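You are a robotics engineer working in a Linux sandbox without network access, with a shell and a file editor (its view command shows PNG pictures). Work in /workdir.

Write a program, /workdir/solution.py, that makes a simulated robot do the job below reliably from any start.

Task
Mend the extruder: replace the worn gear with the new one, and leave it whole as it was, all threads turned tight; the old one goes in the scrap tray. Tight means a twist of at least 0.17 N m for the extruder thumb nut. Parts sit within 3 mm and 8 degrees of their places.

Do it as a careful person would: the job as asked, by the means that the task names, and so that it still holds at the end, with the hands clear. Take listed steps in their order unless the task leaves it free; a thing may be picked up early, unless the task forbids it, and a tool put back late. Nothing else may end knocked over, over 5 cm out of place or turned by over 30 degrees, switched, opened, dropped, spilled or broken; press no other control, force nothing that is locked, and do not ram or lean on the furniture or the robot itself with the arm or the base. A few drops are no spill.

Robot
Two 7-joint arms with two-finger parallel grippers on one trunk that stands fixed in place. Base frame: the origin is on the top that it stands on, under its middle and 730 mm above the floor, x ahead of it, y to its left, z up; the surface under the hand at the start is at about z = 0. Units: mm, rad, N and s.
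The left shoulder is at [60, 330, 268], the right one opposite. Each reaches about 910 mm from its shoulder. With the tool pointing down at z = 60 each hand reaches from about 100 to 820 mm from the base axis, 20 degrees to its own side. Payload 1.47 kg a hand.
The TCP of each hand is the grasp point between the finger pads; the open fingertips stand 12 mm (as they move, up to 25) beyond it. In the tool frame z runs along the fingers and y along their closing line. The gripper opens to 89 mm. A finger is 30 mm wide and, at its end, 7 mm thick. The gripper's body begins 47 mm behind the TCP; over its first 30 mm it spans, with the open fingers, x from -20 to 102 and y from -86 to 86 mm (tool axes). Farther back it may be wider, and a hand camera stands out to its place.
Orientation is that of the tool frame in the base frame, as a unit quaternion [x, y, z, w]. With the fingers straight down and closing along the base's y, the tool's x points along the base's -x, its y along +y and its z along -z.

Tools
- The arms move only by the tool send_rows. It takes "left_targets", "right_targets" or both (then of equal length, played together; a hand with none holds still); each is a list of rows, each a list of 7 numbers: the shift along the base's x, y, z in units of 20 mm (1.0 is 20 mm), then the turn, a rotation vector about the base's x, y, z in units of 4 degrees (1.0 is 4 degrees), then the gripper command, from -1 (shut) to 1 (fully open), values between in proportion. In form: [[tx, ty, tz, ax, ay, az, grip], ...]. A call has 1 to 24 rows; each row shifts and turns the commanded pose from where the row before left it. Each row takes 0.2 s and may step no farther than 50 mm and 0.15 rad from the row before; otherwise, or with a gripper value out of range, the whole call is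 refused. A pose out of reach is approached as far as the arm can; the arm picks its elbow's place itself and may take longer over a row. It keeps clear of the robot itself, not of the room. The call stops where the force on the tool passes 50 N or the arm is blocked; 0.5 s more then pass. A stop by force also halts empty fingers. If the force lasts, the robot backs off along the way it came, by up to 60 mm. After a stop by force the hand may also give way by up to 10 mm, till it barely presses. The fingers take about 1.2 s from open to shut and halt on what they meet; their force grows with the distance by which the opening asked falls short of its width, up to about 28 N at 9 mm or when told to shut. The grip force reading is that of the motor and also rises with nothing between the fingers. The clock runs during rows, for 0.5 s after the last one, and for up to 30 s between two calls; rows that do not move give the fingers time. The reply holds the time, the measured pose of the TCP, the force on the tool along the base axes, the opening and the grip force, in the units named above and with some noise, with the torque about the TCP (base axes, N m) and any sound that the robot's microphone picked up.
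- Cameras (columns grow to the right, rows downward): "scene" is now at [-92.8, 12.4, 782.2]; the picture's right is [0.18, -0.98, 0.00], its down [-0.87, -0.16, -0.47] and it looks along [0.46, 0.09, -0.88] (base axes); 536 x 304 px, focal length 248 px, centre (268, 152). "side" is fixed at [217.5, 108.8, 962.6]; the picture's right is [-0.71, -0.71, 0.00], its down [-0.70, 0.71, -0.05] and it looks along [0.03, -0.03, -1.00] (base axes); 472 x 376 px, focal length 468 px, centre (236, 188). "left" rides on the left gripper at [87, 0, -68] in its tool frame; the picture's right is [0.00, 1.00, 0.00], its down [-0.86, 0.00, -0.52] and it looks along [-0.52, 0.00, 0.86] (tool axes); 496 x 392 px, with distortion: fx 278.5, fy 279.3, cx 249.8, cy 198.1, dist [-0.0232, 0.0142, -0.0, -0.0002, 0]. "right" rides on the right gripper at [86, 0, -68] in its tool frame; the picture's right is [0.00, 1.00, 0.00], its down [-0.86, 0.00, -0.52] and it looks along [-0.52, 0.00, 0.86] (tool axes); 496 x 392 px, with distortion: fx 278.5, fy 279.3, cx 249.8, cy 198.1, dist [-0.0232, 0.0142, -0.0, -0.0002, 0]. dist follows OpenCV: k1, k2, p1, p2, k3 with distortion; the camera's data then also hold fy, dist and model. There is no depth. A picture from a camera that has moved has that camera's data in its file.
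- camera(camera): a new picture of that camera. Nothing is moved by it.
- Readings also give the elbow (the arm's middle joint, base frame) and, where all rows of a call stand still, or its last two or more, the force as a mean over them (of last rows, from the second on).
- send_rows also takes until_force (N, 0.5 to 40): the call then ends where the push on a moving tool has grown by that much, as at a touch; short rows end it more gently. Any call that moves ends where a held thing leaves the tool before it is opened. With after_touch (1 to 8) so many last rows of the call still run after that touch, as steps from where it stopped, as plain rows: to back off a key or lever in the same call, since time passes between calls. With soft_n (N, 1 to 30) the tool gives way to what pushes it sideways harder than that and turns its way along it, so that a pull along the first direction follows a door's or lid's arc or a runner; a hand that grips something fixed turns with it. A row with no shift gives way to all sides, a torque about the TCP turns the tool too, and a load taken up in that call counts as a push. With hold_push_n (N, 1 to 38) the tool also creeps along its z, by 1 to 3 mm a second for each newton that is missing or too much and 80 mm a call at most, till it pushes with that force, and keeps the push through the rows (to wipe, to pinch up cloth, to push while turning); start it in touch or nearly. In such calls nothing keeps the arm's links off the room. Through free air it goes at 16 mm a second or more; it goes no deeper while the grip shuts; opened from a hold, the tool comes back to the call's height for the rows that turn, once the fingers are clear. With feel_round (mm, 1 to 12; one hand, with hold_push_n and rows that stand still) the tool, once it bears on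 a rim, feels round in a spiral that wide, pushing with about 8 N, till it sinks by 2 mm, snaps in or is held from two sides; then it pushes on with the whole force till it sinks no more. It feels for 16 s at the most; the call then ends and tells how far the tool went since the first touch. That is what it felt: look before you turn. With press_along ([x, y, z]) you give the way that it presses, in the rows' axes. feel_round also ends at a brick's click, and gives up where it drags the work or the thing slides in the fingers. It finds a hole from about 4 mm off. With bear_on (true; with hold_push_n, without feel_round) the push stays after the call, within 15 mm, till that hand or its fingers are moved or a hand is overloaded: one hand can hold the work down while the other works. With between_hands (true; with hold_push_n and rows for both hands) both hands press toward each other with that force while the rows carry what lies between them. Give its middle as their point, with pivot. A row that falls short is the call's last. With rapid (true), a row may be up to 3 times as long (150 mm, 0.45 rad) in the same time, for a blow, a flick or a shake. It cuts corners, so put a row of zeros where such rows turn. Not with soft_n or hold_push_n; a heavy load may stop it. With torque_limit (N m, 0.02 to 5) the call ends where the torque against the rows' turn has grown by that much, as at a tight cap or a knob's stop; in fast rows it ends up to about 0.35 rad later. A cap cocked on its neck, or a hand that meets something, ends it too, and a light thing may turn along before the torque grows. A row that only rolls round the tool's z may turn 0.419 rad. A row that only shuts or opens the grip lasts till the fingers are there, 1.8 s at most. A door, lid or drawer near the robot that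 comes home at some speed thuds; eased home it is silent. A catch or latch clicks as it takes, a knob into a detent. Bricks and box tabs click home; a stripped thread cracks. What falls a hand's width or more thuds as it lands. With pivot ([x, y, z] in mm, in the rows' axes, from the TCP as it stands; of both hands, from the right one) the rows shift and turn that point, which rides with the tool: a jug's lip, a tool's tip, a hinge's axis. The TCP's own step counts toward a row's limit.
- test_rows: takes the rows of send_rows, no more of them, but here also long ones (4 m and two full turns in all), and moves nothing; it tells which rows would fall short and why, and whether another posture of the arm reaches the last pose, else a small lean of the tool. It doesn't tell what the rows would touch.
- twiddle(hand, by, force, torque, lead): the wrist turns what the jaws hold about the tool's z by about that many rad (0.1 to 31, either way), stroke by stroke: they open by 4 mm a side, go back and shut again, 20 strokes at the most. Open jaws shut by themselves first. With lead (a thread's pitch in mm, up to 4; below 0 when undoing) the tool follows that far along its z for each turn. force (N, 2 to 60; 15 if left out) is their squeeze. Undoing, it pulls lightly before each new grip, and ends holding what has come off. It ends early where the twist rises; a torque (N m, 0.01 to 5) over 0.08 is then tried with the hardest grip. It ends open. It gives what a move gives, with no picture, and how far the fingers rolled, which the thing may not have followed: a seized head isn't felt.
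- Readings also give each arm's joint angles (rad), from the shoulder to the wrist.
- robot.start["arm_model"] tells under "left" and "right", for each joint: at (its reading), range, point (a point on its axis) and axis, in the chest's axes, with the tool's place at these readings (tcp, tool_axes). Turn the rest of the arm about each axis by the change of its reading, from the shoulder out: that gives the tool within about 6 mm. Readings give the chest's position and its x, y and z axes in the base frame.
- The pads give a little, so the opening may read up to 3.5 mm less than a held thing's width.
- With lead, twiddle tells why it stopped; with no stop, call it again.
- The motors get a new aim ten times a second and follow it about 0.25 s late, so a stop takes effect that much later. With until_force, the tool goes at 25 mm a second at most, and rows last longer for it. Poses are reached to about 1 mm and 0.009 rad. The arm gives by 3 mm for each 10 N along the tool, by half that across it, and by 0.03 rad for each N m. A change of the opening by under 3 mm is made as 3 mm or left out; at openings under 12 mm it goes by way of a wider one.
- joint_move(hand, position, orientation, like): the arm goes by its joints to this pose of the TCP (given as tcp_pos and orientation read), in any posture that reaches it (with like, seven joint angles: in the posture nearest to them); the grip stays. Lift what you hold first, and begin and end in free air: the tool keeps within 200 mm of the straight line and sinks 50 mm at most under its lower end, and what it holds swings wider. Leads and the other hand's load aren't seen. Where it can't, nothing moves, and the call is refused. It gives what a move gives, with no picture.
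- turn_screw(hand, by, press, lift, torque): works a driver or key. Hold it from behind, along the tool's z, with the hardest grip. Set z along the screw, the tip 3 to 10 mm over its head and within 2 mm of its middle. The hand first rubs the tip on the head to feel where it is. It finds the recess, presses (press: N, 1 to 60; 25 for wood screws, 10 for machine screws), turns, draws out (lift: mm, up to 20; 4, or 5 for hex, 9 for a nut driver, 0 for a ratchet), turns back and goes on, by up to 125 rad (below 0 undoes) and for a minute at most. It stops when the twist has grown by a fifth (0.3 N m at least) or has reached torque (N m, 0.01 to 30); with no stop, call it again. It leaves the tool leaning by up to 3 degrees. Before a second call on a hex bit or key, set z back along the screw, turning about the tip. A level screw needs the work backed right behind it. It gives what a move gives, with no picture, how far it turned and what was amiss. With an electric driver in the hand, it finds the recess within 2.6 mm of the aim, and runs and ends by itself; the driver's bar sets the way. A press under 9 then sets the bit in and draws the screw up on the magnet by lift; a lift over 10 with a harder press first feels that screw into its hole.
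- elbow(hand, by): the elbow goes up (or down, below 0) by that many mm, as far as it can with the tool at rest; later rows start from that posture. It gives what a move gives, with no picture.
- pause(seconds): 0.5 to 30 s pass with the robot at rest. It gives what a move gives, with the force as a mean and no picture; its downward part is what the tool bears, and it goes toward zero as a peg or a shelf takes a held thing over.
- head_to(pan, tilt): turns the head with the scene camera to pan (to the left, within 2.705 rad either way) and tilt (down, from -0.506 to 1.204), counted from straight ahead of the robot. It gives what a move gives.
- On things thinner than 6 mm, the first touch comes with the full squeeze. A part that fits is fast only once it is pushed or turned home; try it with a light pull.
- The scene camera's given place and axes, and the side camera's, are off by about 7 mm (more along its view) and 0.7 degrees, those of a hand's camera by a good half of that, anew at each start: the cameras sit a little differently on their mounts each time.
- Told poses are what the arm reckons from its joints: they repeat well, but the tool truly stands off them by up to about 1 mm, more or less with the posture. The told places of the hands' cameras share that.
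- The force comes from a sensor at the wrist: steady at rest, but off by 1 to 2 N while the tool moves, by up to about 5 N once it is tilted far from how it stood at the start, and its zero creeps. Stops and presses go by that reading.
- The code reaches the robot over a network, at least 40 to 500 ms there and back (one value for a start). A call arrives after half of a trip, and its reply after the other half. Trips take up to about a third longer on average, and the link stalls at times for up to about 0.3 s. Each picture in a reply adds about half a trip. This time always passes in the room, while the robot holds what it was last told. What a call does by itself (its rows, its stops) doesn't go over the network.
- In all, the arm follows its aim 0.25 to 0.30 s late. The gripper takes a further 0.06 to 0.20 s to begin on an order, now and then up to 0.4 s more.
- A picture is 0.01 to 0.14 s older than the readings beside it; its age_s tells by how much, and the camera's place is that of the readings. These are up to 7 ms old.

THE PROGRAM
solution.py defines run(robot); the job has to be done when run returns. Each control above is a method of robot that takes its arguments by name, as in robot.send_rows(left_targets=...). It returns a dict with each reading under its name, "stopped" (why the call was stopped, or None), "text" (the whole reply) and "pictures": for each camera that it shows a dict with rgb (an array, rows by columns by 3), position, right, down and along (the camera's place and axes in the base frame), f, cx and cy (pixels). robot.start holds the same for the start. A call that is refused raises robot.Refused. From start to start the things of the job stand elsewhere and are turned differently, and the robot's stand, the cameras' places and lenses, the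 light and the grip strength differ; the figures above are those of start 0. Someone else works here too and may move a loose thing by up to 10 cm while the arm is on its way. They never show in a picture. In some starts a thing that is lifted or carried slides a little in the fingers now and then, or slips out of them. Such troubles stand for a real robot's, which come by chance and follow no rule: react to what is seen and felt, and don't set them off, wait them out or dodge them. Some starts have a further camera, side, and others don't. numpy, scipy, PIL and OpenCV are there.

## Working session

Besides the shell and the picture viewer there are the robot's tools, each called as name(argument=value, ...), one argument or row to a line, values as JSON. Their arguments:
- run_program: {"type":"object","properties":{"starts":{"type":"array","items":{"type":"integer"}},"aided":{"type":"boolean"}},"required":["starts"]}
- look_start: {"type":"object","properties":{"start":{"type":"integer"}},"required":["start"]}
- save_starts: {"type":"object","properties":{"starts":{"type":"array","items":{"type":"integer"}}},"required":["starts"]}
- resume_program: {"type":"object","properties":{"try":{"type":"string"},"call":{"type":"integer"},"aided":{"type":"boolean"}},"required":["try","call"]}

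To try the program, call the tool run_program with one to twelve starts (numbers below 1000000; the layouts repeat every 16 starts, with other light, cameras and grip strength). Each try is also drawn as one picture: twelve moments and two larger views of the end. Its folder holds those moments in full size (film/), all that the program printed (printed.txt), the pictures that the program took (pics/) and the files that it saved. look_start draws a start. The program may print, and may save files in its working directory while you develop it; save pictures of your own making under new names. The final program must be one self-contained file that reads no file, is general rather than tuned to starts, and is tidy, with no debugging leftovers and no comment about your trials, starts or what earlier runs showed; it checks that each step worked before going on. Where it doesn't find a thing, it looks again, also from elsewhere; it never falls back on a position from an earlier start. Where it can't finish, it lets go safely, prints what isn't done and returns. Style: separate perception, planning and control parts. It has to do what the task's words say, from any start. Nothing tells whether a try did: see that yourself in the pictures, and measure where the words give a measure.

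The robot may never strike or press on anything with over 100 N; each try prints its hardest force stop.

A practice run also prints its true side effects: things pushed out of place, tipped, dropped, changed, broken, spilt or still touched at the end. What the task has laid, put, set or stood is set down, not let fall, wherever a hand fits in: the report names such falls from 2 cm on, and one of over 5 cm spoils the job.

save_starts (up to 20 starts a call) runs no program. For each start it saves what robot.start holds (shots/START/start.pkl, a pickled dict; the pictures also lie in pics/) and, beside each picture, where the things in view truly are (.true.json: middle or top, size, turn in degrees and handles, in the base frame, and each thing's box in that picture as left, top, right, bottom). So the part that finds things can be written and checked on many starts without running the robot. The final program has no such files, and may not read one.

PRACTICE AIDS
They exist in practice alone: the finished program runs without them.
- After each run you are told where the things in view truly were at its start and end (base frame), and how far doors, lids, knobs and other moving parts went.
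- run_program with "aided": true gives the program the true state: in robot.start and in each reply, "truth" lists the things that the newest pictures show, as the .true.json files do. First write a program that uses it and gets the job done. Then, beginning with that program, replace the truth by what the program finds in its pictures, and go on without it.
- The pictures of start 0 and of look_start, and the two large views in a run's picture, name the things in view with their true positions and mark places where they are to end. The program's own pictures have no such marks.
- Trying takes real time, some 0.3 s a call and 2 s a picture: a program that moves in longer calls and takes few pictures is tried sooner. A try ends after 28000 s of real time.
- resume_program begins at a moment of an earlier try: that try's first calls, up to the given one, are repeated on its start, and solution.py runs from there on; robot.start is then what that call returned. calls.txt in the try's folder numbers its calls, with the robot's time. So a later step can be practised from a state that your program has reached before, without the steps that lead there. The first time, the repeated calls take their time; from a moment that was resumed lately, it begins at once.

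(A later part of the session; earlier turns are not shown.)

```bash
cd /workdir && cat src/a_head.py src/b_geometry.py src/e_plan.py
```

```text
"""Replaces the extruder's worn gear with the new one.

The right hand takes off the spinner, the thumb nuts and the cover, puts the worn gear in the scrap
tray, fits the new gear and builds the extruder up again. The left hand holds the extruder down while
the spinner is pulled off. Lengths are in mm, forces in N, angles in degrees unless said otherwise.
"""
import re
from contextlib import suppress
from dataclasses import dataclass, field
from functools import cached_property, lru_cache, partial
from itertools import chain

import cv2
import numpy as np
from scipy.spatial.transform import Rotation

# ======================================================================================
# Geometry: poses, and the shapes of the things and of the hand
# ======================================================================================

UP = np.array([0., 0., 1.])


def heading(angle):
    return np.array([np.cos(np.radians(angle)), np.sin(np.radians(angle)), 0.])


def bearing(vector):
    return float(np.degrees(np.arctan2(vector[1], vector[0])))


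def wrap(angle, period=360.):
    return (angle + period / 2) % period - period / 2


def turn(axis, angle):
    return Rotation.from_rotvec(np.radians(angle) * np.asarray(axis, float)).as_matrix()


def unit(vectors):
    return vectors / np.maximum(np.linalg.norm(vectors, axis=-1, keepdims=True), 1e-9)


def apart(a, b):
    """Distance between two points as seen from above."""
    return float(np.hypot(a[0] - b[0], a[1] - b[1]))


class Pose:
    """A place and three axes (the columns of a rotation matrix)."""

    def __init__(self, place=(0., 0., 0.), axes=None):
        self.place = np.array(place, float)
        self.axes = np.eye(3) if axes is None else np.array(axes, float)

    def __matmul__(self, other):
        return Pose(self.outer(other.place), self.axes @ other.axes)

    def inverse(self):
        return Pose(-self.place @ self.axes, self.axes.T)

    def outer(self, points):
        return np.asarray(points, float) @ self.axes.T + self.place

    def inner(self, points):
        return (np.asarray(points, float) - self.place) @ self.axes

    def shifted(self, by):
        return Pose(self.place + by, self.axes)

    def raised(self, by):
        return self.shifted(by * UP)

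    def at_height(self, z):
        return self.raised(z - self.place[2])

    def spun(self, angle):
        """Turned about its own z."""
        return Pose(self.place, self.axes @ turn(UP, angle))

    def nudged(self, step):
        """Shifted by step[:3] and turned by step[3:], both in its own axes."""
        return self @ Pose(step[:3], Rotation.from_rotvec(step[3:], degrees=True).as_matrix())

    def differs(self, other):
        """By how much, as the distance plus the angle between the two."""
        angle = np.degrees(Rotation.from_matrix(self.axes.T @ other.axes).magnitude())
        return float(np.linalg.norm(self.place - other.place) + angle)

    @property
    def yaw(self):
        return bearing(self.axes[:, 0])

    @property
    def tilt(self):
        return float(np.degrees(np.arccos(np.clip(self.axes[2, 2], -1., 1.))))


def upright(place, yaw=0.):
    return Pose(place, turn(UP, yaw))


def rectangle(length, width):
    corners = np.array([[1, -1], [1, 1], [-1, 1], [-1, -1], [1, -1]]) * [length / 2, width / 2]
    sides = [np.linspace(a, b, int(np.linalg.norm(b - a) / 2.5) + 1, endpoint=False)
             for a, b in zip(corners, corners[1:])]
    return np.vstack(sides)


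def circle(radius, lobes=0, depth=0., count=48):
    angles = np.linspace(0., 2 * np.pi, count, endpoint=False)
    radii = radius - depth * np.abs(np.sin(lobes * angles / 2)) ** 1.2
    return radii[:, None] * np.c_[np.cos(angles), np.sin(angles)]


class Prism:
    """An outline drawn out along z. With a colour, its contour is looked for in pictures."""

    def __init__(self, outline, bottom, top, colour=None, at=(0., 0.)):
        self.outline = outline + at
        self.bottom, self.top, self.colour = bottom, top, colour
        along = unit(np.roll(self.outline, -1, 0) - self.outline)
        self.middles = (np.roll(self.outline, -1, 0) + self.outline) / 2
        self.tangents = np.c_[along, np.zeros(len(along))]
        self.normals = np.cross(self.tangents, UP)
        hull = cv2.approxPolyDP(cv2.convexHull(self.outline.astype(np.float32)), 0.25, True)[:, 0]
        sides = unit(np.cross(np.c_[np.roll(hull, -1, 0) - hull, np.zeros(len(hull))], UP))
        self.corners = np.array([[x, y, z] for x, y in hull for z in (bottom, top)])
        self.middle = (self.corners.min(0) + self.corners.max(0)) / 2
        self.radius = np.linalg.norm(self.corners - self.middle, axis=1).max()
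        self.planes = np.vstack([sides, UP, -UP])
        self.offsets = np.r_[(sides[:, :2] * hull).sum(1), top, -bottom]

    def distance(self, points):
        """How far the points lie outside; a little too low off the edges."""
        return (points @ self.planes.T - self.offsets).max(-1)

    def hides(self, points, eye, margin):
        """Which of the points have the prism, grown by the margin, between them and the eye."""
        outside = points @ self.planes.T - self.offsets - margin
        change = (eye - points) @ self.planes.T
        crossing = -outside / np.where(np.abs(change) < 1e-9, 1e-9, change)
        enters = np.where(change < 0, crossing, 0.).max(1).clip(0., None)
        leaves = np.where(change >= 0, crossing, 1.).min(1).clip(None, 1.)
        return enters < leaves

    def contour(self, eye):
        """Points, tangents and outward directions of the contour that the eye sees."""
        facing = ((eye[:2] - self.middles) * self.normals[:, :2]).sum(1) > 0
        points, tangents, outward = [], [], []
        for z, normal in ((self.top, UP), (self.bottom, -UP)):
            rim = facing != ((eye[2] - z) * normal[2] > 0)
            points.append(np.c_[self.middles[rim], np.full(rim.sum(), z)])
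            tangents.append(self.tangents[rim])
            outward.append(unit(self.normals[rim] + normal))
        heights = np.arange(self.bottom + 1., self.top - 0.5, 1.5)
        ahead, sight = self.outline.mean(0) - eye[:2], self.outline - eye[:2]
        angles = np.arctan2(sight @ [-ahead[1], ahead[0]], sight @ ahead)
        if np.ptp(angles) < 2.:
            for i, side in ((angles.argmax(), 1.), (angles.argmin(), -1.)):
                points.append(np.c_[np.tile(self.outline[i], (len(heights), 1)), heights])
                tangents.append(np.tile(UP, (len(heights), 1)))
                outward.append(np.tile(side * unit(np.cross(UP, [*sight[i], 0.])), (len(heights), 1)))
        points, tangents, outward = map(np.vstack, (points, tangents, outward))
        clear = ~self.hides(points + 1.6 * outward, eye, -0.2)
        return points[clear], tangents[clear], outward[clear]


class Hole:
    """The mouth of a bore in a face that looks up (side 1) or down (side -1)."""
    colour = 'dark'

    def __init__(self, radius, z, side=1, at=(0., 0.)):
        self.ring = Prism(circle(radius, count=24), z, z, at=at)
        self.z, self.side = z, side

    def hides(self, points, eye, margin):
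        return np.zeros(len(points), bool)

    def contour(self, eye):
        points = np.c_[self.ring.middles, np.full(len(self.ring.middles), self.z)]
        open_to_view = unit(eye - points)[:, 2] * self.side > 0.35
        return points[open_to_view], self.ring.tangents[open_to_view], self.ring.normals[open_to_view]


@dataclass(frozen=True, eq=False)
class Shape:
    """A loose thing about its middle; it looks the same again after a turn by period about its z."""
    colour: str
    length: float
    width: float
    height: float
    period: float
    pieces: list

    @cached_property
    def body(self):
        return Prism(self.pieces[0].outline, -self.height / 2, self.height / 2)


STUDS = (36., -36.)
SPINNER = Shape('green', 25., 25., 15., 60., [Prism(circle(13., 6, 1.8), -7.5, 7.5, 'green'), Hole(2.6, -7.5, -1)])
NUT = Shape('orange', 25., 25., 13., 30.,
            [Prism(circle(12.5, 12, 0.9, 72), -3.6, 6.4, 'orange'), Hole(3., 6.4), Hole(3., -6.5, -1)])
COVER = Shape('white', 92., 34., 8., 180., [Prism(rectangle(92., 34.2), -4., 4., 'white')]
              + [Hole(3.3, 4., at=(x, 0.)) for x in (0., *STUDS)])
NEW_GEAR = Shape('brass', 18., 18., 20., 0.,
                 [Prism(circle(9.), -2., 10., 'brass'), Prism(circle(8.5), -9.8, -2., 'brass'),
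                  Hole(2.6, 10.), Hole(2.6, -10., -1)])
WORN_GEAR = Shape('dark', 18., 18., 20., 0., [Prism(circle(9.), -10., 10., 'dark')])
TRAY = Shape('red', 100., 80., 22., 180., [Prism(rectangle(100., 80.), -11., 11., 'red')])
TRAY_FLOOR = -7.
TRAY_WALLS = [Prism(rectangle(100., 80.), -11., TRAY_FLOOR),
              *[Prism(rectangle(100., 3.), -11., 11., at=(0., y)) for y in (38.5, -38.5)],
              *[Prism(rectangle(3., 80.), -11., 11., at=(x, 0.)) for x in (48.5, -48.5)]]

SHAFT_TOP = 99.
THREAD, PITCH = 6., 1.
FOOT = Prism(rectangle(130., 100.), 0., 12.)
BASE = Prism(rectangle(130.2, 100.2), 11., 12., 'blue')
LEVER_KNOB = np.array([-17., -39., 76.])
EXTRUDER = [BASE,
            Prism(rectangle(90.5, 44.4), 53.7, 57.7, 'red'),
            Prism(rectangle(52., 52.), 12., 24.),
            Prism(rectangle(43., 43.), 24., 54.),
            Prism(rectangle(14., 68.), 58., 64., at=(-17., -14.)),
            Prism(rectangle(12., 16.), 58., 76., at=LEVER_KNOB[:2]),
            Prism(rectangle(6., 30.), 61., 68., at=(-7., 28.)),
            *[Prism(circle(3.), 58., SHAFT_TOP, at=(x, 0.)) for x in (0., *STUDS)],
            *[Prism(circle(5.5), 58., 80., at=(x, 0.)) for x in STUDS]]


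def mounted(pieces, pose=None):
    return [(piece, pose or Pose()) for piece in pieces]


TRUNK = [Prism(circle(45.), 0., 600.), *[Prism(circle(65.), 0., 330., at=(60., y)) for y in (330., -330.)]]
WRIST = np.array([0., 0., -245.])
WRIST_SWEEP = np.vstack([WRIST + np.c_[circle(76. + 58. * np.cos(angle)), np.full(48, 58. * np.sin(angle))]
                         for angle in np.radians([-60., -30., 0., 30., 60., 90.])])
HAND_BULK = Prism(rectangle(220., 180.), -340., -25., at=(30., 0.))


def tip_reach(opening):
    """How far the fingertips stand beyond the TCP."""
    return float(np.interp(opening, (0., 18., 25., 34., 45., 60., 89.), (24.6, 25.3, 25.3, 24.7, 23.5, 21., 12.3)))


def hand_pose(place, yaw, lean=0.):
    """Fingers down, camera opposite to the heading yaw; leaning towards that heading lifts the camera."""
    return Pose(place, turn(UP, yaw) @ turn((0., 1., 0.), 180. + lean))


def hand_yaw(tool):
    return bearing(tool.axes[:, 1]) - 90.


@lru_cache
def finger_pieces(opening):
    """Both fingers with their links, in the tool's axes."""
    tip = tip_reach(opening)
    steps = ((7.5, -18., 0.), (13., -45., -17.), (27., -60., -41.), (45., -75., -55.))
    return [Prism(rectangle(29., thickness), tip + back, tip + front, at=(0., side * (opening + thickness) / 2))
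            for side in (1., -1.) for thickness, back, front in steps]


@lru_cache
def hand_pieces(opening):
    """The whole hand, in the tool's axes."""
    body = Prism(rectangle(44., min(opening + 100., 172.)), -77., -47.)
    camera = Prism(rectangle(104., 60.), -100., -47., at=(52., 0.))
    return [*finger_pieces(opening), body, camera, Prism(circle(50.), -260., -77.)]
# ======================================================================================
# Planning: routes, and choices of poses for a hand as lists of (cost, pose)
# ======================================================================================

CARRY = 150.
ABOVE_ALL = 320.
FARTHEST = 520.


@lru_cache
def hand_points(opening):
    """Points all over the hand, in the tool's axes; closest together on the fingertips."""
    points = []
    for piece in hand_pieces(opening):
        spacing = 3. if piece.top > 0. else 12.
        ring = piece.outline[::int(spacing / 3)]
        for z in np.linspace(piece.bottom, piece.top, int(min(piece.top - piece.bottom, 90.) / (spacing + 2.)) + 2):
            points.append(np.c_[ring, np.full(len(ring), z)])
        for share in (0.3, 0.65):
            points.append(np.c_[share * ring + (1 - share) * ring.mean(0), np.full(len(ring), piece.top)])
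    return np.vstack(points)


def room(scene, points, solids):
    """How far the points stay from the table and the solids, and how far also from what is only mapped.

    Heights are known best and count fourfold. Clutter, whose height is unknown, counts as a steep heap.
    """
    ground = scene.ground
    z, to_clutter = points[:, 2], ground.at(ground.to_clutter, points)
    sure = 4. * z.min()
    for piece, pose in [*solids, *mounted(TRUNK)]:
        near = points[np.linalg.norm(points - pose.outer(piece.middle), axis=1) < piece.radius + 15.]
        sure = piece.distance(pose.inner(near)).min(initial=sure)
    boards = np.maximum(ground.at(ground.to_wood, points), 4. * (z - BOARD_TOP))
    heaps = np.maximum(to_clutter, (z - np.minimum(25. - 2. * to_clutter, 260.)) / 2)
    return sure, min(sure, boards.min(), heaps.min())


def gaps(scene, tool, opening, solids):
    return room(scene, tool.outer(hand_points(round(opening))), solids)


def wrist_risk(scene, tool):
    """What a lean costs for bringing the wrist's joint, which may stand out to any side, down near things."""
    points = tool.outer(WRIST_SWEEP)
    low = points[points[:, 2] < CARRY]
    gap = room(scene, low.clip([-np.inf, -np.inf, 15.]), scene.solids())[1] if len(low) else np.inf
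    return 4. * min(max(20. - gap, 0.), 30.)


def with_risk(scene, options, opening, solids, wanted=12., least=-2.):
    """Adds to each cost what the lack of room costs, and leaves out the poses that would hit a solid."""
    rooms = [gaps(scene, pose, opening, solids) for _, pose in options]
    return [(cost + (12. * max(1. - likely / wanted, 0.)) ** 2, pose)
            for (cost, pose), (sure, likely) in zip(options, rooms) if sure > least]


def outwards(points):
    """How far points lie out from the robot, ahead of it or to its right."""
    return np.hypot(points[..., 0], np.minimum(points[..., 1], 0.))


def overreach(tool, opening):
    """How far the hand stands out past the working space, where walls and furniture aren't mapped."""
    corners = np.vstack([piece.corners for piece in hand_pieces(round(opening))])
    return max(outwards(tool.outer(corners)).max() - FARTHEST, 0.)


def strain(tool, opening, shoulder, least_span):
    """What a pose costs for overreaching, for stretching the arm, or for folding it till its elbow swings out."""
    wrist = tool.outer(WRIST)
    span, level_span = np.linalg.norm(wrist - shoulder), apart(wrist, shoulder)
    return ((overreach(tool, opening) / 4.) ** 2 + ((span - np.clip(span, least_span, 600.)) / 10.) ** 2
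            + (max(0.75 * least_span - level_span, 0.) / 10.) ** 2)


def overhead(pose, height=CARRY):
    return pose.at_height(max(pose.place[2], height))


def rolls(start, angle, step=94.):
    """Poses that turn a hand with its fingers down by that angle about the vertical."""
    return [start.spun(-part) for part in np.linspace(0., angle, int(abs(angle) / step) + 2)[1:]]


def swing(shoulder, start, end):
    """How far the whole arm turns about its shoulder between two places."""
    return wrap(bearing(end - shoulder) - bearing(start - shoulder))


def routes(scene, start, goal, twist, opening, shoulder, other_hand, cramped):
    """Ways up, across and down, with the wrist's twist made at the goal, at the start or at a hub."""
    solids = [*scene.solids(), (HAND_BULK, other_hand)]
    least = min(5., *(gaps(scene, overhead(end), opening, solids)[1] for end in (start, goal)))
    farthest = max(overreach(end, opening) for end in (start, goal)) + 30.
    for height in (CARRY, ABOVE_ALL):
        first, last = overhead(start, height), overhead(goal, height)
        hub = np.array([340., 0.3 * shoulder[1], max(first.place[2], 200.)])
        for place in sorted((last.place, first.place, hub), key=cramped):
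            turning = hand_pose(place, hand_yaw(start) + swing(shoulder, start.place, place))
            route = [first, turning, *rolls(turning, twist), last, goal]
            passed = [pose for a, b in zip(route, route[1:-1]) for pose in steps(a, b, 40., 30.)]
            if all(gaps(scene, pose, opening, solids)[1] >= least and overreach(pose, opening) <= farthest
                   for pose in passed):
                yield route


def steps(start, end, stride, rate=None):
    """Even steps from pose to pose; the hand may roll about its own z faster than it turns otherwise."""
    shift = end.place - start.place
    spin = Rotation.from_matrix(start.axes.T @ end.axes).as_rotvec(degrees=True)
    rolling = np.linalg.norm(shift) < 0.2 and np.linalg.norm(spin[:2]) < 0.01
    count = int(max(np.linalg.norm(shift) / stride, np.linalg.norm(spin) / (rate or (23.6 if rolling else 8.3)))) + 1
    return [Pose(start.place + share * shift, start.nudged([0., 0., 0., *(share * spin)]).axes)
            for share in np.arange(1, count + 1) / count]


def viewing_poses(scene, point, height, opening, used=()):
    """Poses from which the hand's camera sees a point, best from another side than the poses used."""
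    options, solids = [], scene.solids()
    for lift, cost in ((0., 0.), (55., 25.), (max(ABOVE_ALL - height, 110.), 70.)):
        back = max(0.4 * (height + lift - point[2]) - 60., 0.)
        for yaw in range(0, 360, 30):
            pose = hand_pose([*(point - back * heading(yaw))[:2], height + lift], yaw)
            alike = sum(max(1. - abs(wrap(yaw - hand_yaw(other))) * len(used) ** 0.6 / 170., 0.) for other in used)
            eye = pose.outer((86., 0., -68.))
            hidden = any(piece.hides(at.inner([point]), at.inner(eye), 4.)[0] for piece, at in solids
                         if piece.distance(at.inner(point)) > 4.) and point[2] < 40.
            options.append((cost + 100. * alike + 40. * hidden, pose))
    return with_risk(scene, options, opening, solids)


def open_width(part):
    return part.shape.width + 12.


def grasp_poses(scene, part):
    """Grasps from above. A part that lies is best taken with its top towards the camera and off the pads'
    middle, since the hand can then lean over to stand it up."""
    pose, tips = scene.pose_of(part), part.tips
    if part.state == SEATED:
        yaws = [(0., pose.yaw + a) for a in range(0, 360, 30 if part.shape is NUT else 180)]
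        offsets = [(0., 0.)]
    elif pose.tilt < 8. or part.shape is COVER:
        yaws = [(0.1 * abs(wrap(a, 180.)) * (part.shape is SPINNER), pose.yaw + a)
                for a in range(0, 360, 180 if part.shape is COVER else 15)]
        offsets = [(0., 0.), (25., 4.), (25., -4.), (50., 8.), (50., -8.)]
    else:
        tips = max(-5., lowest(part, pose) + 3. - pose.place[2])
        away = bearing(-pose.axes[:, 2])
        yaws = [(0., away), (90., away + 180.), (130., away + 90.), (130., away - 90.)]
        yaws = [(0., a) for a in range(0, 360, 30)] if pose.tilt > 172. else yaws
        offsets = [(0., 9.), (10., 11.), (10., 7.), (90., 0.), (100., -8.)]
    middle = pose.place + (tips + tip_reach(part.shape.width)) * UP
    return [(first + second, hand_pose(middle - offset * heading(yaw), yaw))
            for first, yaw in yaws for second, offset in offsets]


def held_squarely(part):
    """Whether a held part can go on its seat as it is; a nut has to lie on the axis that the hand rolls about."""
    return (FLIP @ part.pose).tilt < 8. and (part.shape is not NUT or np.hypot(*part.pose.place[:2]) < 2.)


def seating_poses(scene, part):
    """Poses that bring a held part to its seat, best turned as it was."""
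    seat, period = scene.extruder @ part.seat, part.shape.period
    if part.shape in (COVER, SPINNER):
        natural = seat.yaw - (hand_pose((0., 0., 0.), 0.) @ part.pose).yaw
        yaws = [(60. * (spin != 0.), natural + spin) for spin in np.arange(0., 360., period)]
    else:
        yaws = [(0., seat.yaw + a) for a in range(0, 360, 30 if part.shape is NUT else 180)]
    return [(cost, hand_pose(seat.place - hand_pose((0., 0., 0.), yaw).outer(part.pose.place), yaw))
            for cost, yaw in yaws]


def free_spots(scene, part, shoulders, count=6):
    """Bare places near the extruder with room all around, and where the hand may turn as it likes."""
    cells, radius, least = GRID[::5, ::5].reshape(-1, 3), part.shape.width / 2, part.shape.length / 2 + 10.
    cells = cells[scene.ground.at(scene.ground.to_covered, cells) > least]
    bare = scene.ground.at(scene.ground.to_covered, cells) - radius
    costs = 0.08 * np.linalg.norm(cells - scene.extruder.place, axis=1) + 1.5 * (30. - bare).clip(0.)
    for piece, pose in scene.solids(without=[part]):
        gap = piece.distance(pose.inner(cells + pose.outer(piece.middle)[2] * UP))
        costs += 2. * ((60. if piece is FOOT else 35.) + radius - gap).clip(0.) + 1000. * (gap < least)
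    own, other = (np.linalg.norm((cells - shoulder)[:, :2], axis=1) for shoulder in shoulders)
    costs += 0.5 * np.clip([own - 560., 330. - own], 0., None).sum(0)
    costs += np.clip([220. - np.linalg.norm(cells, axis=1), outwards(cells) - 450., 290. - other], 0., None).sum(0)
    costs += 0.3 * (70. - scene.ground.at(scene.ground.to_clutter, cells)).clip(0.)
    spots = []
    while len(spots) < count and costs.min(initial=1000.) < 1000.:
        spots.append((costs.min(), cells[costs.argmin()]))
        costs = costs + 1000. * (np.linalg.norm(cells - spots[-1][1], axis=1) < 35.)
    return spots


def set_down_poses(scene, part, spots, right_it):
    """Poses that rest a held part on one of the spots, with the hand leaning if that stands the part up."""
    top = part.pose.axes[:, 2]
    needed = np.degrees(np.arctan2(top[0], -top[2]))
    enough = np.interp(needed % 360., (0., 45., 90., 120.), (0., 45., 60., 68.))
    lean = enough if needed > 0. or needed < -160. else needed * (needed > -20.)
    leans = [(0., lean), (150., 0.)] if right_it and abs(top[1]) < 0.5 and abs(needed) > 3. else [(0., 0.)]
    options = []
    for first, lean in leans:
        for yaw in range(0, 360, 30):
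            tool = hand_pose((0., 0., 0.), yaw, lean)
            held = tool @ part.pose
            options += [(first + second, tool.shifted(spot - [*held.place[:2], lowest(part, held)]))
                        for second, spot in spots]
    return [(cost + wrist_risk(scene, pose), pose)
            for cost, pose in with_risk(scene, options, open_width(part), scene.solids())]


def scrapping_poses(scene, part):
    """Poses that rest a held part in the tray; where that overhangs its board, on the side that doesn't."""
    spots = [(0.4 * np.hypot(x, y), scene.tray.outer((x, y, TRAY_FLOOR)))
             for x, y in ((0., 0.), (18., 0.), (-18., 0.), (0., 10.), (0., -10.))]
    borne = [(cost + max(scene.ground.at(scene.ground.to_covered, spot), -70.), spot) for cost, spot in spots]
    return set_down_poses(scene, part, borne, False)


def holding_poses(scene, shoulder, working_hand):
    """Poses in which shut fingers bear on the extruder's base, as far in from its edge as there is room."""
    spots = [(-min(65. - abs(x), 50. - abs(y)), scene.extruder.outer((x, y, BASE.top)))
             for x in (-54., -46., -38., 0., 38., 46., 54.) for y in (-39., 0., 39.) if abs(x) + abs(y) > 0.]
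    solids = [(piece, pose) for piece, pose in scene.solids() if piece is not FOOT] + working_hand
    homeward, options = bearing(shoulder - scene.extruder.place), []
    for yaw in [yaw for yaw in scene.extruder.yaw + np.arange(0., 360., 30.) if abs(wrap(yaw - homeward)) < 120.]:
        for lean, twist in ((50., 90.), (50., -90.), (35., 90.), (35., -90.), (28., 180.), (16., 180.)):
            tool = hand_pose((0., 0., 0.), yaw, lean).spun(twist)
            tips = tool.outer(np.vstack([piece.corners for piece in finger_pieces(0.)]))
            contact = tips[tips[:, 2] < tips[:, 2].min() + 0.5].mean(0)
            wrist = scene.extruder.place - 300. * tool.axes[:, 2]
            awkward = 0.15 * abs(wrap(yaw - homeward)) + 0.2 * max(220. - wrist[0], 0.)
            poses = [(cost + awkward, tool.shifted(spot - contact)) for cost, spot in spots]
            roomy = [option for option in with_risk(scene, poses, 0., solids, 6., 4.)
                     if gaps(scene, option[1].raised(8.), 0., solids)[0] > 3.]
            options += sorted(roomy, key=lambda option: option[0])[:1]
    return options


def backed_off(pose):
    """Where a leaning hand comes in from."""
    return pose.shifted(140. * heading(bearing(-pose.axes[:, 2])) + 60. * UP)
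```

```bash
cd /workdir && cat src/f_arm.py src/g_scout.py
```

```text
# ======================================================================================
# Control: one arm
# ======================================================================================

class Setback(Exception):
    """A step went wrong in a way that another try may mend."""


class NoWay(Setback):
    """None of the poses in question can be reached."""


class Arm:
    """Moves one hand along poses. aim is the pose last commanded, and tool the one measured."""

    def __init__(self, robot, side, least_span):
        self.robot, self.side, self.least_span = robot, side, least_span
        self.partner, self.sounds = None, ''
        self.read(robot.start)
        self.aim, self.asked = self.tool, self.opening
        model = robot.start['arm_model'][side]
        self.shoulder = np.add(robot.start['chest position'], model['point'][0])
        self.sense = -np.sign(self.tool.axes[:, 2] @ model['axis'][-1])
        self.shunned, self.chosen, self.bumps = [], None, []

    def read(self, reply):
        place, quaternion, self.force, self.torque, self.joints, self.elbow = (
            np.array(reply[f'{self.side}_{name}'])
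            for name in ('tcp_pos', 'orientation', 'wrist_force', 'ft_torque', 'joint angles', 'elbow'))
        self.tool, self.opening = Pose(place, Rotation.from_quat(quaternion).as_matrix()), reply[f'{self.side}_width']
        self.stopped, self.text = reply['stopped'] or '', reply['text']
        self.sounds += ' '.join(re.findall(r'heard: .*', self.text))

    @property
    def wound(self):
        """How far the wrist stands from its middle, anticlockwise as seen from above."""
        return self.sense * np.degrees(self.joints[-1])

    def rows(self, poses):
        """The rows that lead through the poses, in whole tenths of a millimetre, and where they end."""
        rows, last = [], self.aim
        for pose in poses:
            shift = np.round(pose.place - last.place, 1)
            spin = Rotation.from_matrix(pose.axes @ last.axes.T).as_rotvec(degrees=True)
            rows.append([float(v) for v in (*(shift / 20.), *(spin / 4.), np.clip(self.asked / 44.5 - 1., -1., 1.))])
            last = Pose(last.place + shift, pose.axes)
        return {f'{self.side}_targets': rows}, last

    def reach(self, poses):
        """How many of the poses the arm would get to, one after the other."""
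        short = re.search(r'fall short: rows? (\d+)', self.robot.test_rows(**self.rows(poses)[0])['text'])
        return int(short.group(1)) - 1 if short else len(poses)

    def send(self, poses, **options):
        """Plays the poses as rows; false if the arm stopped or fell short."""
        for first in range(0, len(poses), 24):
            rows, end = self.rows(poses[first:first + 24])
            self.read(self.robot.send_rows(**rows, **options))
            if "lies on the row's line" in self.text:
                way = unit(end.place - self.aim.place)
                self.aim = Pose(self.aim.place + way * (way @ (self.tool.place - self.aim.place)), end.axes)
                return False
            if self.stopped or 'out of reach' in self.text or 'hold_push_n' in options:
                self.aim = self.tool
                return False
            self.aim = end
        return True

    def way(self, poses, stride):
        legs = zip((self.aim, *poses), poses)
        return [pose for a, b in legs if a.differs(b) > 0.05 for pose in steps(a, b, stride)]

    def move(self, *poses, stride=45., **options):
        return self.send(self.way(poses, stride), **options)

    def halted(self):
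        return Setback(f'the {self.side} hand was stopped on its way ({self.stopped or "out of reach"})')

    def go(self, *poses, stride=45., **options):
        """A move that nothing ought to stop."""
        if not self.move(*poses, stride=stride, **options):
            raise self.halted()

    def cramped(self, place):
        return apart(place, self.shoulder) < 0.75 * self.least_span

    def follow(self, route, stride):
        """Goes along a route, in short stages where the elbow tends to swing out."""
        way = self.way(route, stride)
        awkward = any(pose.tilt < 125. or self.cramped(pose.place) for pose in way)
        stage = 3 if awkward else 24
        for first in range(0, len(way), stage):
            if not self.send(way[first:first + stage]):
                self.retreat(way)
            if awkward:
                self.raise_elbow()

    def retreat(self, way):
        """Gives up a way; if the arm has met something, it notes the place and goes back as it came."""
        setback = self.halted()
        if re.search('blocked|force', self.stopped):
            self.bumps.append(self.tool)
            got = np.argmin([pose.differs(self.tool) for pose in way])
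            self.move(*map(overhead, way[:got][::-1]), stride=20.)
        raise setback

    def raise_elbow(self):
        """With the hand in free air, brings the elbow back up if it has swung out."""
        sideways = heading(bearing(self.tool.outer(WRIST) - self.shoulder) + 90.)
        if self.tool.place[2] > CARRY - 5. and abs((self.elbow - self.shoulder) @ sideways) > 110.:
            self.read(self.robot.elbow(hand=self.side, by=300.))
            self.aim = self.tool

    def straighten(self):
        """With the hand upright in free air, puts the arm right if it has swung out or wound round."""
        if self.tool.tilt < 170. or self.tool.place[2] < CARRY - 5.:
            return
        here, ahead = self.aim, bearing(self.tool.place - self.shoulder)
        self.raise_elbow()
        if abs(self.joints[2]) > 1.5 and self.move(overhead(here, ABOVE_ALL + 30.), stride=20.):
            with suppress(self.robot.Refused):
                self.read(self.robot.joint_move(
                    hand=self.side, position=self.tool.place.tolist(),
                    orientation=Rotation.from_matrix(self.tool.axes).as_quat().tolist(),
                    like=[float(np.radians(ahead)), 0., 0., 2., 0., 1.2, float(self.joints[-1])]))
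                self.aim = self.tool
        self.move(here, stride=20.)

    def true_to(self, goal):
        """The aim that makes up for how far sideways the tool now hangs off its aim."""
        return goal.shifted(((self.aim.place - self.tool.place) * [1., 1., 0.]).clip(-1.5, 1.5))

    def grip(self, opening):
        self.asked = opening
        self.send([self.aim])

    def roll(self, angle, rate=23.6, rise=0., **options):
        """Rolls anticlockwise as seen from above; returns how far the hand turned, and whether it got through."""
        wound, yaw = self.wound, hand_yaw(self.tool)
        shares = np.linspace(0., 1., int(abs(angle) / rate) + 2)[1:]
        through = self.send([self.aim.spun(-share * angle).raised(share * rise) for share in shares], **options)
        roughly = self.wound - wound
        return roughly + wrap(hand_yaw(self.tool) - yaw - roughly), through

    def roll_limits(self):
        """How far the wrist can be wound either way, so that the hand can stay at this place and rise from it."""
        limits = []
        for way in (-1., 1.):
            room = max(155. - way * self.wound, 0.)
            poses = rolls(self.aim, way * room, 15.)
            reached = min(self.reach(poses), self.reach([overhead(pose) for pose in (self.aim, *poses)]) - 1)
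            limits.append(self.wound + way * room * (1. if reached == len(poses) else max(reached - 1, 0) / len(poses)))
        return limits

    def wound_at(self, goal):
        """How the wrist would be wound at the goal."""
        turned = hand_yaw(goal) - hand_yaw(self.aim)
        return wrap(self.wound + turned - swing(self.shoulder, self.aim.place, goal.place))

    def travel(self, scene, options, stop=overhead):
        """Takes the cheapest pose that the arm can reach, goes as far as stop(pose), and returns the pose."""
        def cost(option):
            wound = self.wound_at(option[1])
            return (option[0] + 0.03 * abs(wound - self.wound) + max(abs(wound) - 125., 0.) + self.dislike(option[1])
                    + strain(option[1], self.opening, self.shoulder, self.least_span))

        for _, goal in sorted(options, key=cost)[:40]:
            twist = self.wound_at(stop(goal)) - self.wound
            for route in routes(scene, self.aim, stop(goal), twist, self.opening, self.shoulder, self.partner.tool,
                                self.cramped):
                reached = self.reach([*route, goal])
                if reached > len(route):
                    self.chosen = goal
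                    self.follow(route, 15. if overreach(goal, self.opening) > 25. else 45.)
                    self.straighten()
                    if self.tool.differs(self.aim) > 2.5:
                        self.aim = self.tool
                        self.go(route[-1])
                    return goal
                if reached >= len(route) - 1:
                    break
        self.make_room()
        raise NoWay(f'the {self.side} hand finds no clear way to its goal')

    def make_room(self):
        """If the hand is clear of the work but can't rise freely, moves it away from the other arm."""
        if self.tool.place[2] > CARRY - 18. and not self.reach([overhead(self.aim, ABOVE_ALL)]):
            away = heading(bearing(self.tool.place - self.partner.shoulder))
            self.move(overhead(self.aim.shifted(70. * away)), stride=12., until_force=5.)

    def shun(self):
        """Makes the goal last chosen less likely to be chosen again."""
        self.shunned += [] if self.chosen is None else [self.chosen]

    def dislike(self, goal):
        """What a goal costs for being like one that was shunned, or near a place where the arm met something."""
        turns = [abs(wrap(hand_yaw(goal) - hand_yaw(pose))) for pose in self.shunned]
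        repeats = [goal.differs(pose) < 20. for pose in self.shunned]
        nearness = [max(120. - apart(goal.outer(WRIST), bump.outer(WRIST)), 0.) for bump in self.bumps]
        return 6. * sum(angle < 25. for angle in turns) + 40. * sum(repeats) + 3. * sum(nearness)

    def bear_down(self, force):
        """From a touch, sinks in small steps until the hand pushes that hard; the push then stays."""
        zero = self.force[2]
        for _ in range(16):
            self.go(self.aim.raised(-0.7))
            if self.force[2] - zero > force:
                return
        raise Setback(f'the {self.side} hand finds nothing firm to bear on')

    def pull(self, most, zero):
        """Draws upwards in small steps; true once that goes freely, false if it takes more than most."""
        start, load = self.tool, 0.
        for _ in range(30):
            self.go(self.aim.raised(np.clip(0.25 * (most - load), 0.6, 2.5)))
            load, risen = zero - self.force[2], self.tool.place[2] - start.place[2]
            if risen > 2.5 and load < min(most, 4.):
                return True
            if load > most or risen > 5.:
                break
        self.go(self.aim.at_height(start.place[2]), stride=1.5)
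        return False
# ======================================================================================
# Control: looking for things with the working hand's camera
# ======================================================================================

WORK_AREA = (GRID[..., 0] > 70.) & within((60., -330.), 710.) & (outwards(GRID) < FARTHEST + 40.)


class Scout:
    """Takes the camera to where it sees a thing, and enters what it finds in the scene."""

    def __init__(self, robot, scene, hand):
        self.robot, self.scene, self.hand = robot, scene, hand
        self.to_tool = told_pose(robot.start['pictures'][hand.side]).inner(hand.tool.place)

    def look(self):
        """The camera's place is reckoned from the TCP, so that all its errors turn with the hand."""
        hand = self.hand
        picture = self.robot.camera(camera=hand.side)['pictures'][hand.side]
        place = hand.tool.place - told_pose(picture).axes @ self.to_tool
        return View({**picture, 'position': place}, hand.tool, hand.opening, self.scene.correction)

    def views_of(self, point, height, count):
        """Yields views of a point from different sides, as far as the arm gets there."""
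        used = []
        for _ in range(count):
            options = viewing_poses(self.scene, point, height, self.hand.opening, used)
            try:
                used.append(self.hand.travel(self.scene, options))
            except NoWay:
                return
            yield self.look()

    def outlooks(self, near, first):
        """Yields wide views: those at hand, of a likely place, from the head, and at last of all the table."""
        yield from first
        if near is not None:
            yield from self.views_of(near * [1., 1., 0.], 260., 2)
        yield View(self.robot.camera(camera='scene')['pictures']['scene'])
        for point in ((320., -100.), (340., 220.), (180., 40.)):
            yield from self.views_of(np.array([*point, 0.]), ABOVE_ALL, 2)
        yield View(self.robot.camera(camera='scene')['pictures']['scene'])

    def search(self, name, spot, examine, near=None, first=(), doubt=lambda place: 0.):
        """Examines the places that spot finds in one wide view after another, in a growing circle."""
        def distance(place):
            return apart(place, (0., 0.) if near is None else near) + doubt(place)

        tried = []
        for count, view in enumerate(self.outlooks(near, first)):
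            radius = np.inf if near is None else 200. + 50. * max(count - len(first) - 1, 0)
            for place in sorted((patch.place for patch in spot(view)), key=distance):
                if distance(place) < radius and all(apart(place, other) > 25. for other in tried):
                    tried.append(place)
                    if examine(place):
                        return
        raise Setback(f'the {name} is nowhere to be seen')

    def find_extruder(self, near=None, first=()):
        def examine(place):
            return any(self.scene.find_extruder(view, place) for view in self.views_of(place, ABOVE_ALL, 2))

        self.search('extruder', lambda view: scan(view, 'blue', BASE.top, 130., 100., WORK_AREA), examine, near, first)

    def spot_tray(self, near, height=250.):
        return any(self.scene.find_tray(view, near) for view in self.views_of(near, height, 2))

    def find_tray(self, near=None, first=()):
        def spot(view):
            solids = self.scene.solids(view.tool, [TRAY])
            return scan(view, 'red', 24., TRAY.length, TRAY.width, WORK_AREA, solids)

        self.search('scrap tray', spot, self.spot_tray, near, first)

    def find_part(self, part, first=()):
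        """Finds a lost part, starting where it was last; the new gear is first sought near the tray."""
        scene = self.scene
        near = (scene.tray if part.pose is None else part.pose).place
        self.hand.move(overhead(self.hand.aim), stride=20.)
        self.hand.grip(89.)
        if part.pose is not None and apart(near, scene.extruder.place) < 80. and self.seen_seated(part):
            return
        allowed = WORK_AREA & (scene.ground.to_clutter > -20.)
        self.search(part.name, lambda view: scene.sightings(part, view, allowed), partial(self.examine, part),
                    near, first, partial(scene.doubt, part))

    def examine(self, part, place):
        """Looks at a place from several sides until two views agree on how the part lies there."""
        showing = []
        for count, view in enumerate(self.views_of(place, CARRY, 4)):
            if self.scene.sightings(part, view, within(place, 60.)):
                if any(self.scene.identify(part, [other, view], place) for other in showing):
                    return True
                showing.append(view)
            if count and len(showing) in (0, 3):
                break
        return False

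    def seen_seated(self, part):
        """Looks from here and from two sides whether a part is on its seat, and notes how high it stands."""
        for view in chain([self.look()], self.views_of(self.scene.extruder.outer(part.seat.place), CARRY, 2)):
            rise = self.scene.rise_of(part, view) if self.scene.track_extruder(view) else None
            if rise is not None:
                part.state, part.rise = SEATED, rise
                return True
        return False

    def watch_extruder(self):
        """Makes sure from here that the extruder is still where it was, and returns the view."""
        view = self.look()
        if not self.scene.track_extruder(view):
            self.find_extruder(self.scene.extruder.place)
            raise Setback('the extruder was not where it had been')
        return view

    def visit_tray(self):
        """Goes over the tray, wherever it is by now."""
        if not self.spot_tray(self.scene.tray.place, 170.):
            self.find_tray(self.scene.tray.place)

    def watch_tray(self):
        if not self.scene.track_tray(self.look(), self.scene.tray):
            raise Setback('the scrap tray was not where it had been')

    def seen_in_tray(self, part):
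        scene = self.scene
        self.visit_tray()
        views = chain([self.look()], self.views_of(scene.tray.place, 220., 2))
        return any(scene.track_tray(view, scene.tray) and scene.lies_in_tray(part, view) for view in views)

    def watch(self, part):
        if part.state == SEATED:
            self.watch_extruder()
        elif not self.scene.track_loose(part, self.look()):
            part.state = LOST
            part.misses.append(part.pose.place)
            raise Setback(f'the {part.name} was not where it had been')

    def survey(self):
        """Finds the extruder, calibrates the camera on it, maps the table, and finds the tray and the new gear."""
        scene = self.scene
        overview = View(self.robot.start['pictures']['scene'])
        self.find_extruder(first=[overview])
        wide = list(self.views_of(scene.extruder.place, ABOVE_ALL, 3))
        for view in wide:
            scene.ground.add(view, scene.solids())
        close = list(self.views_of(scene.extruder.place + 70. * UP, 165., 4))
        if len(close) < 3 or not scene.calibrate(close):
            raise Setback('the close views of the extruder do not agree')
        for view in wide:
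            view.camera = view.told @ scene.correction
        self.find_tray(first=[*wide, overview])
        wide.insert(0, self.look())
        scene.ground = Ground()
        for view in wide:
            scene.ground.add(view, scene.solids())
        self.find_part(scene.new, [*wide, overview])
```

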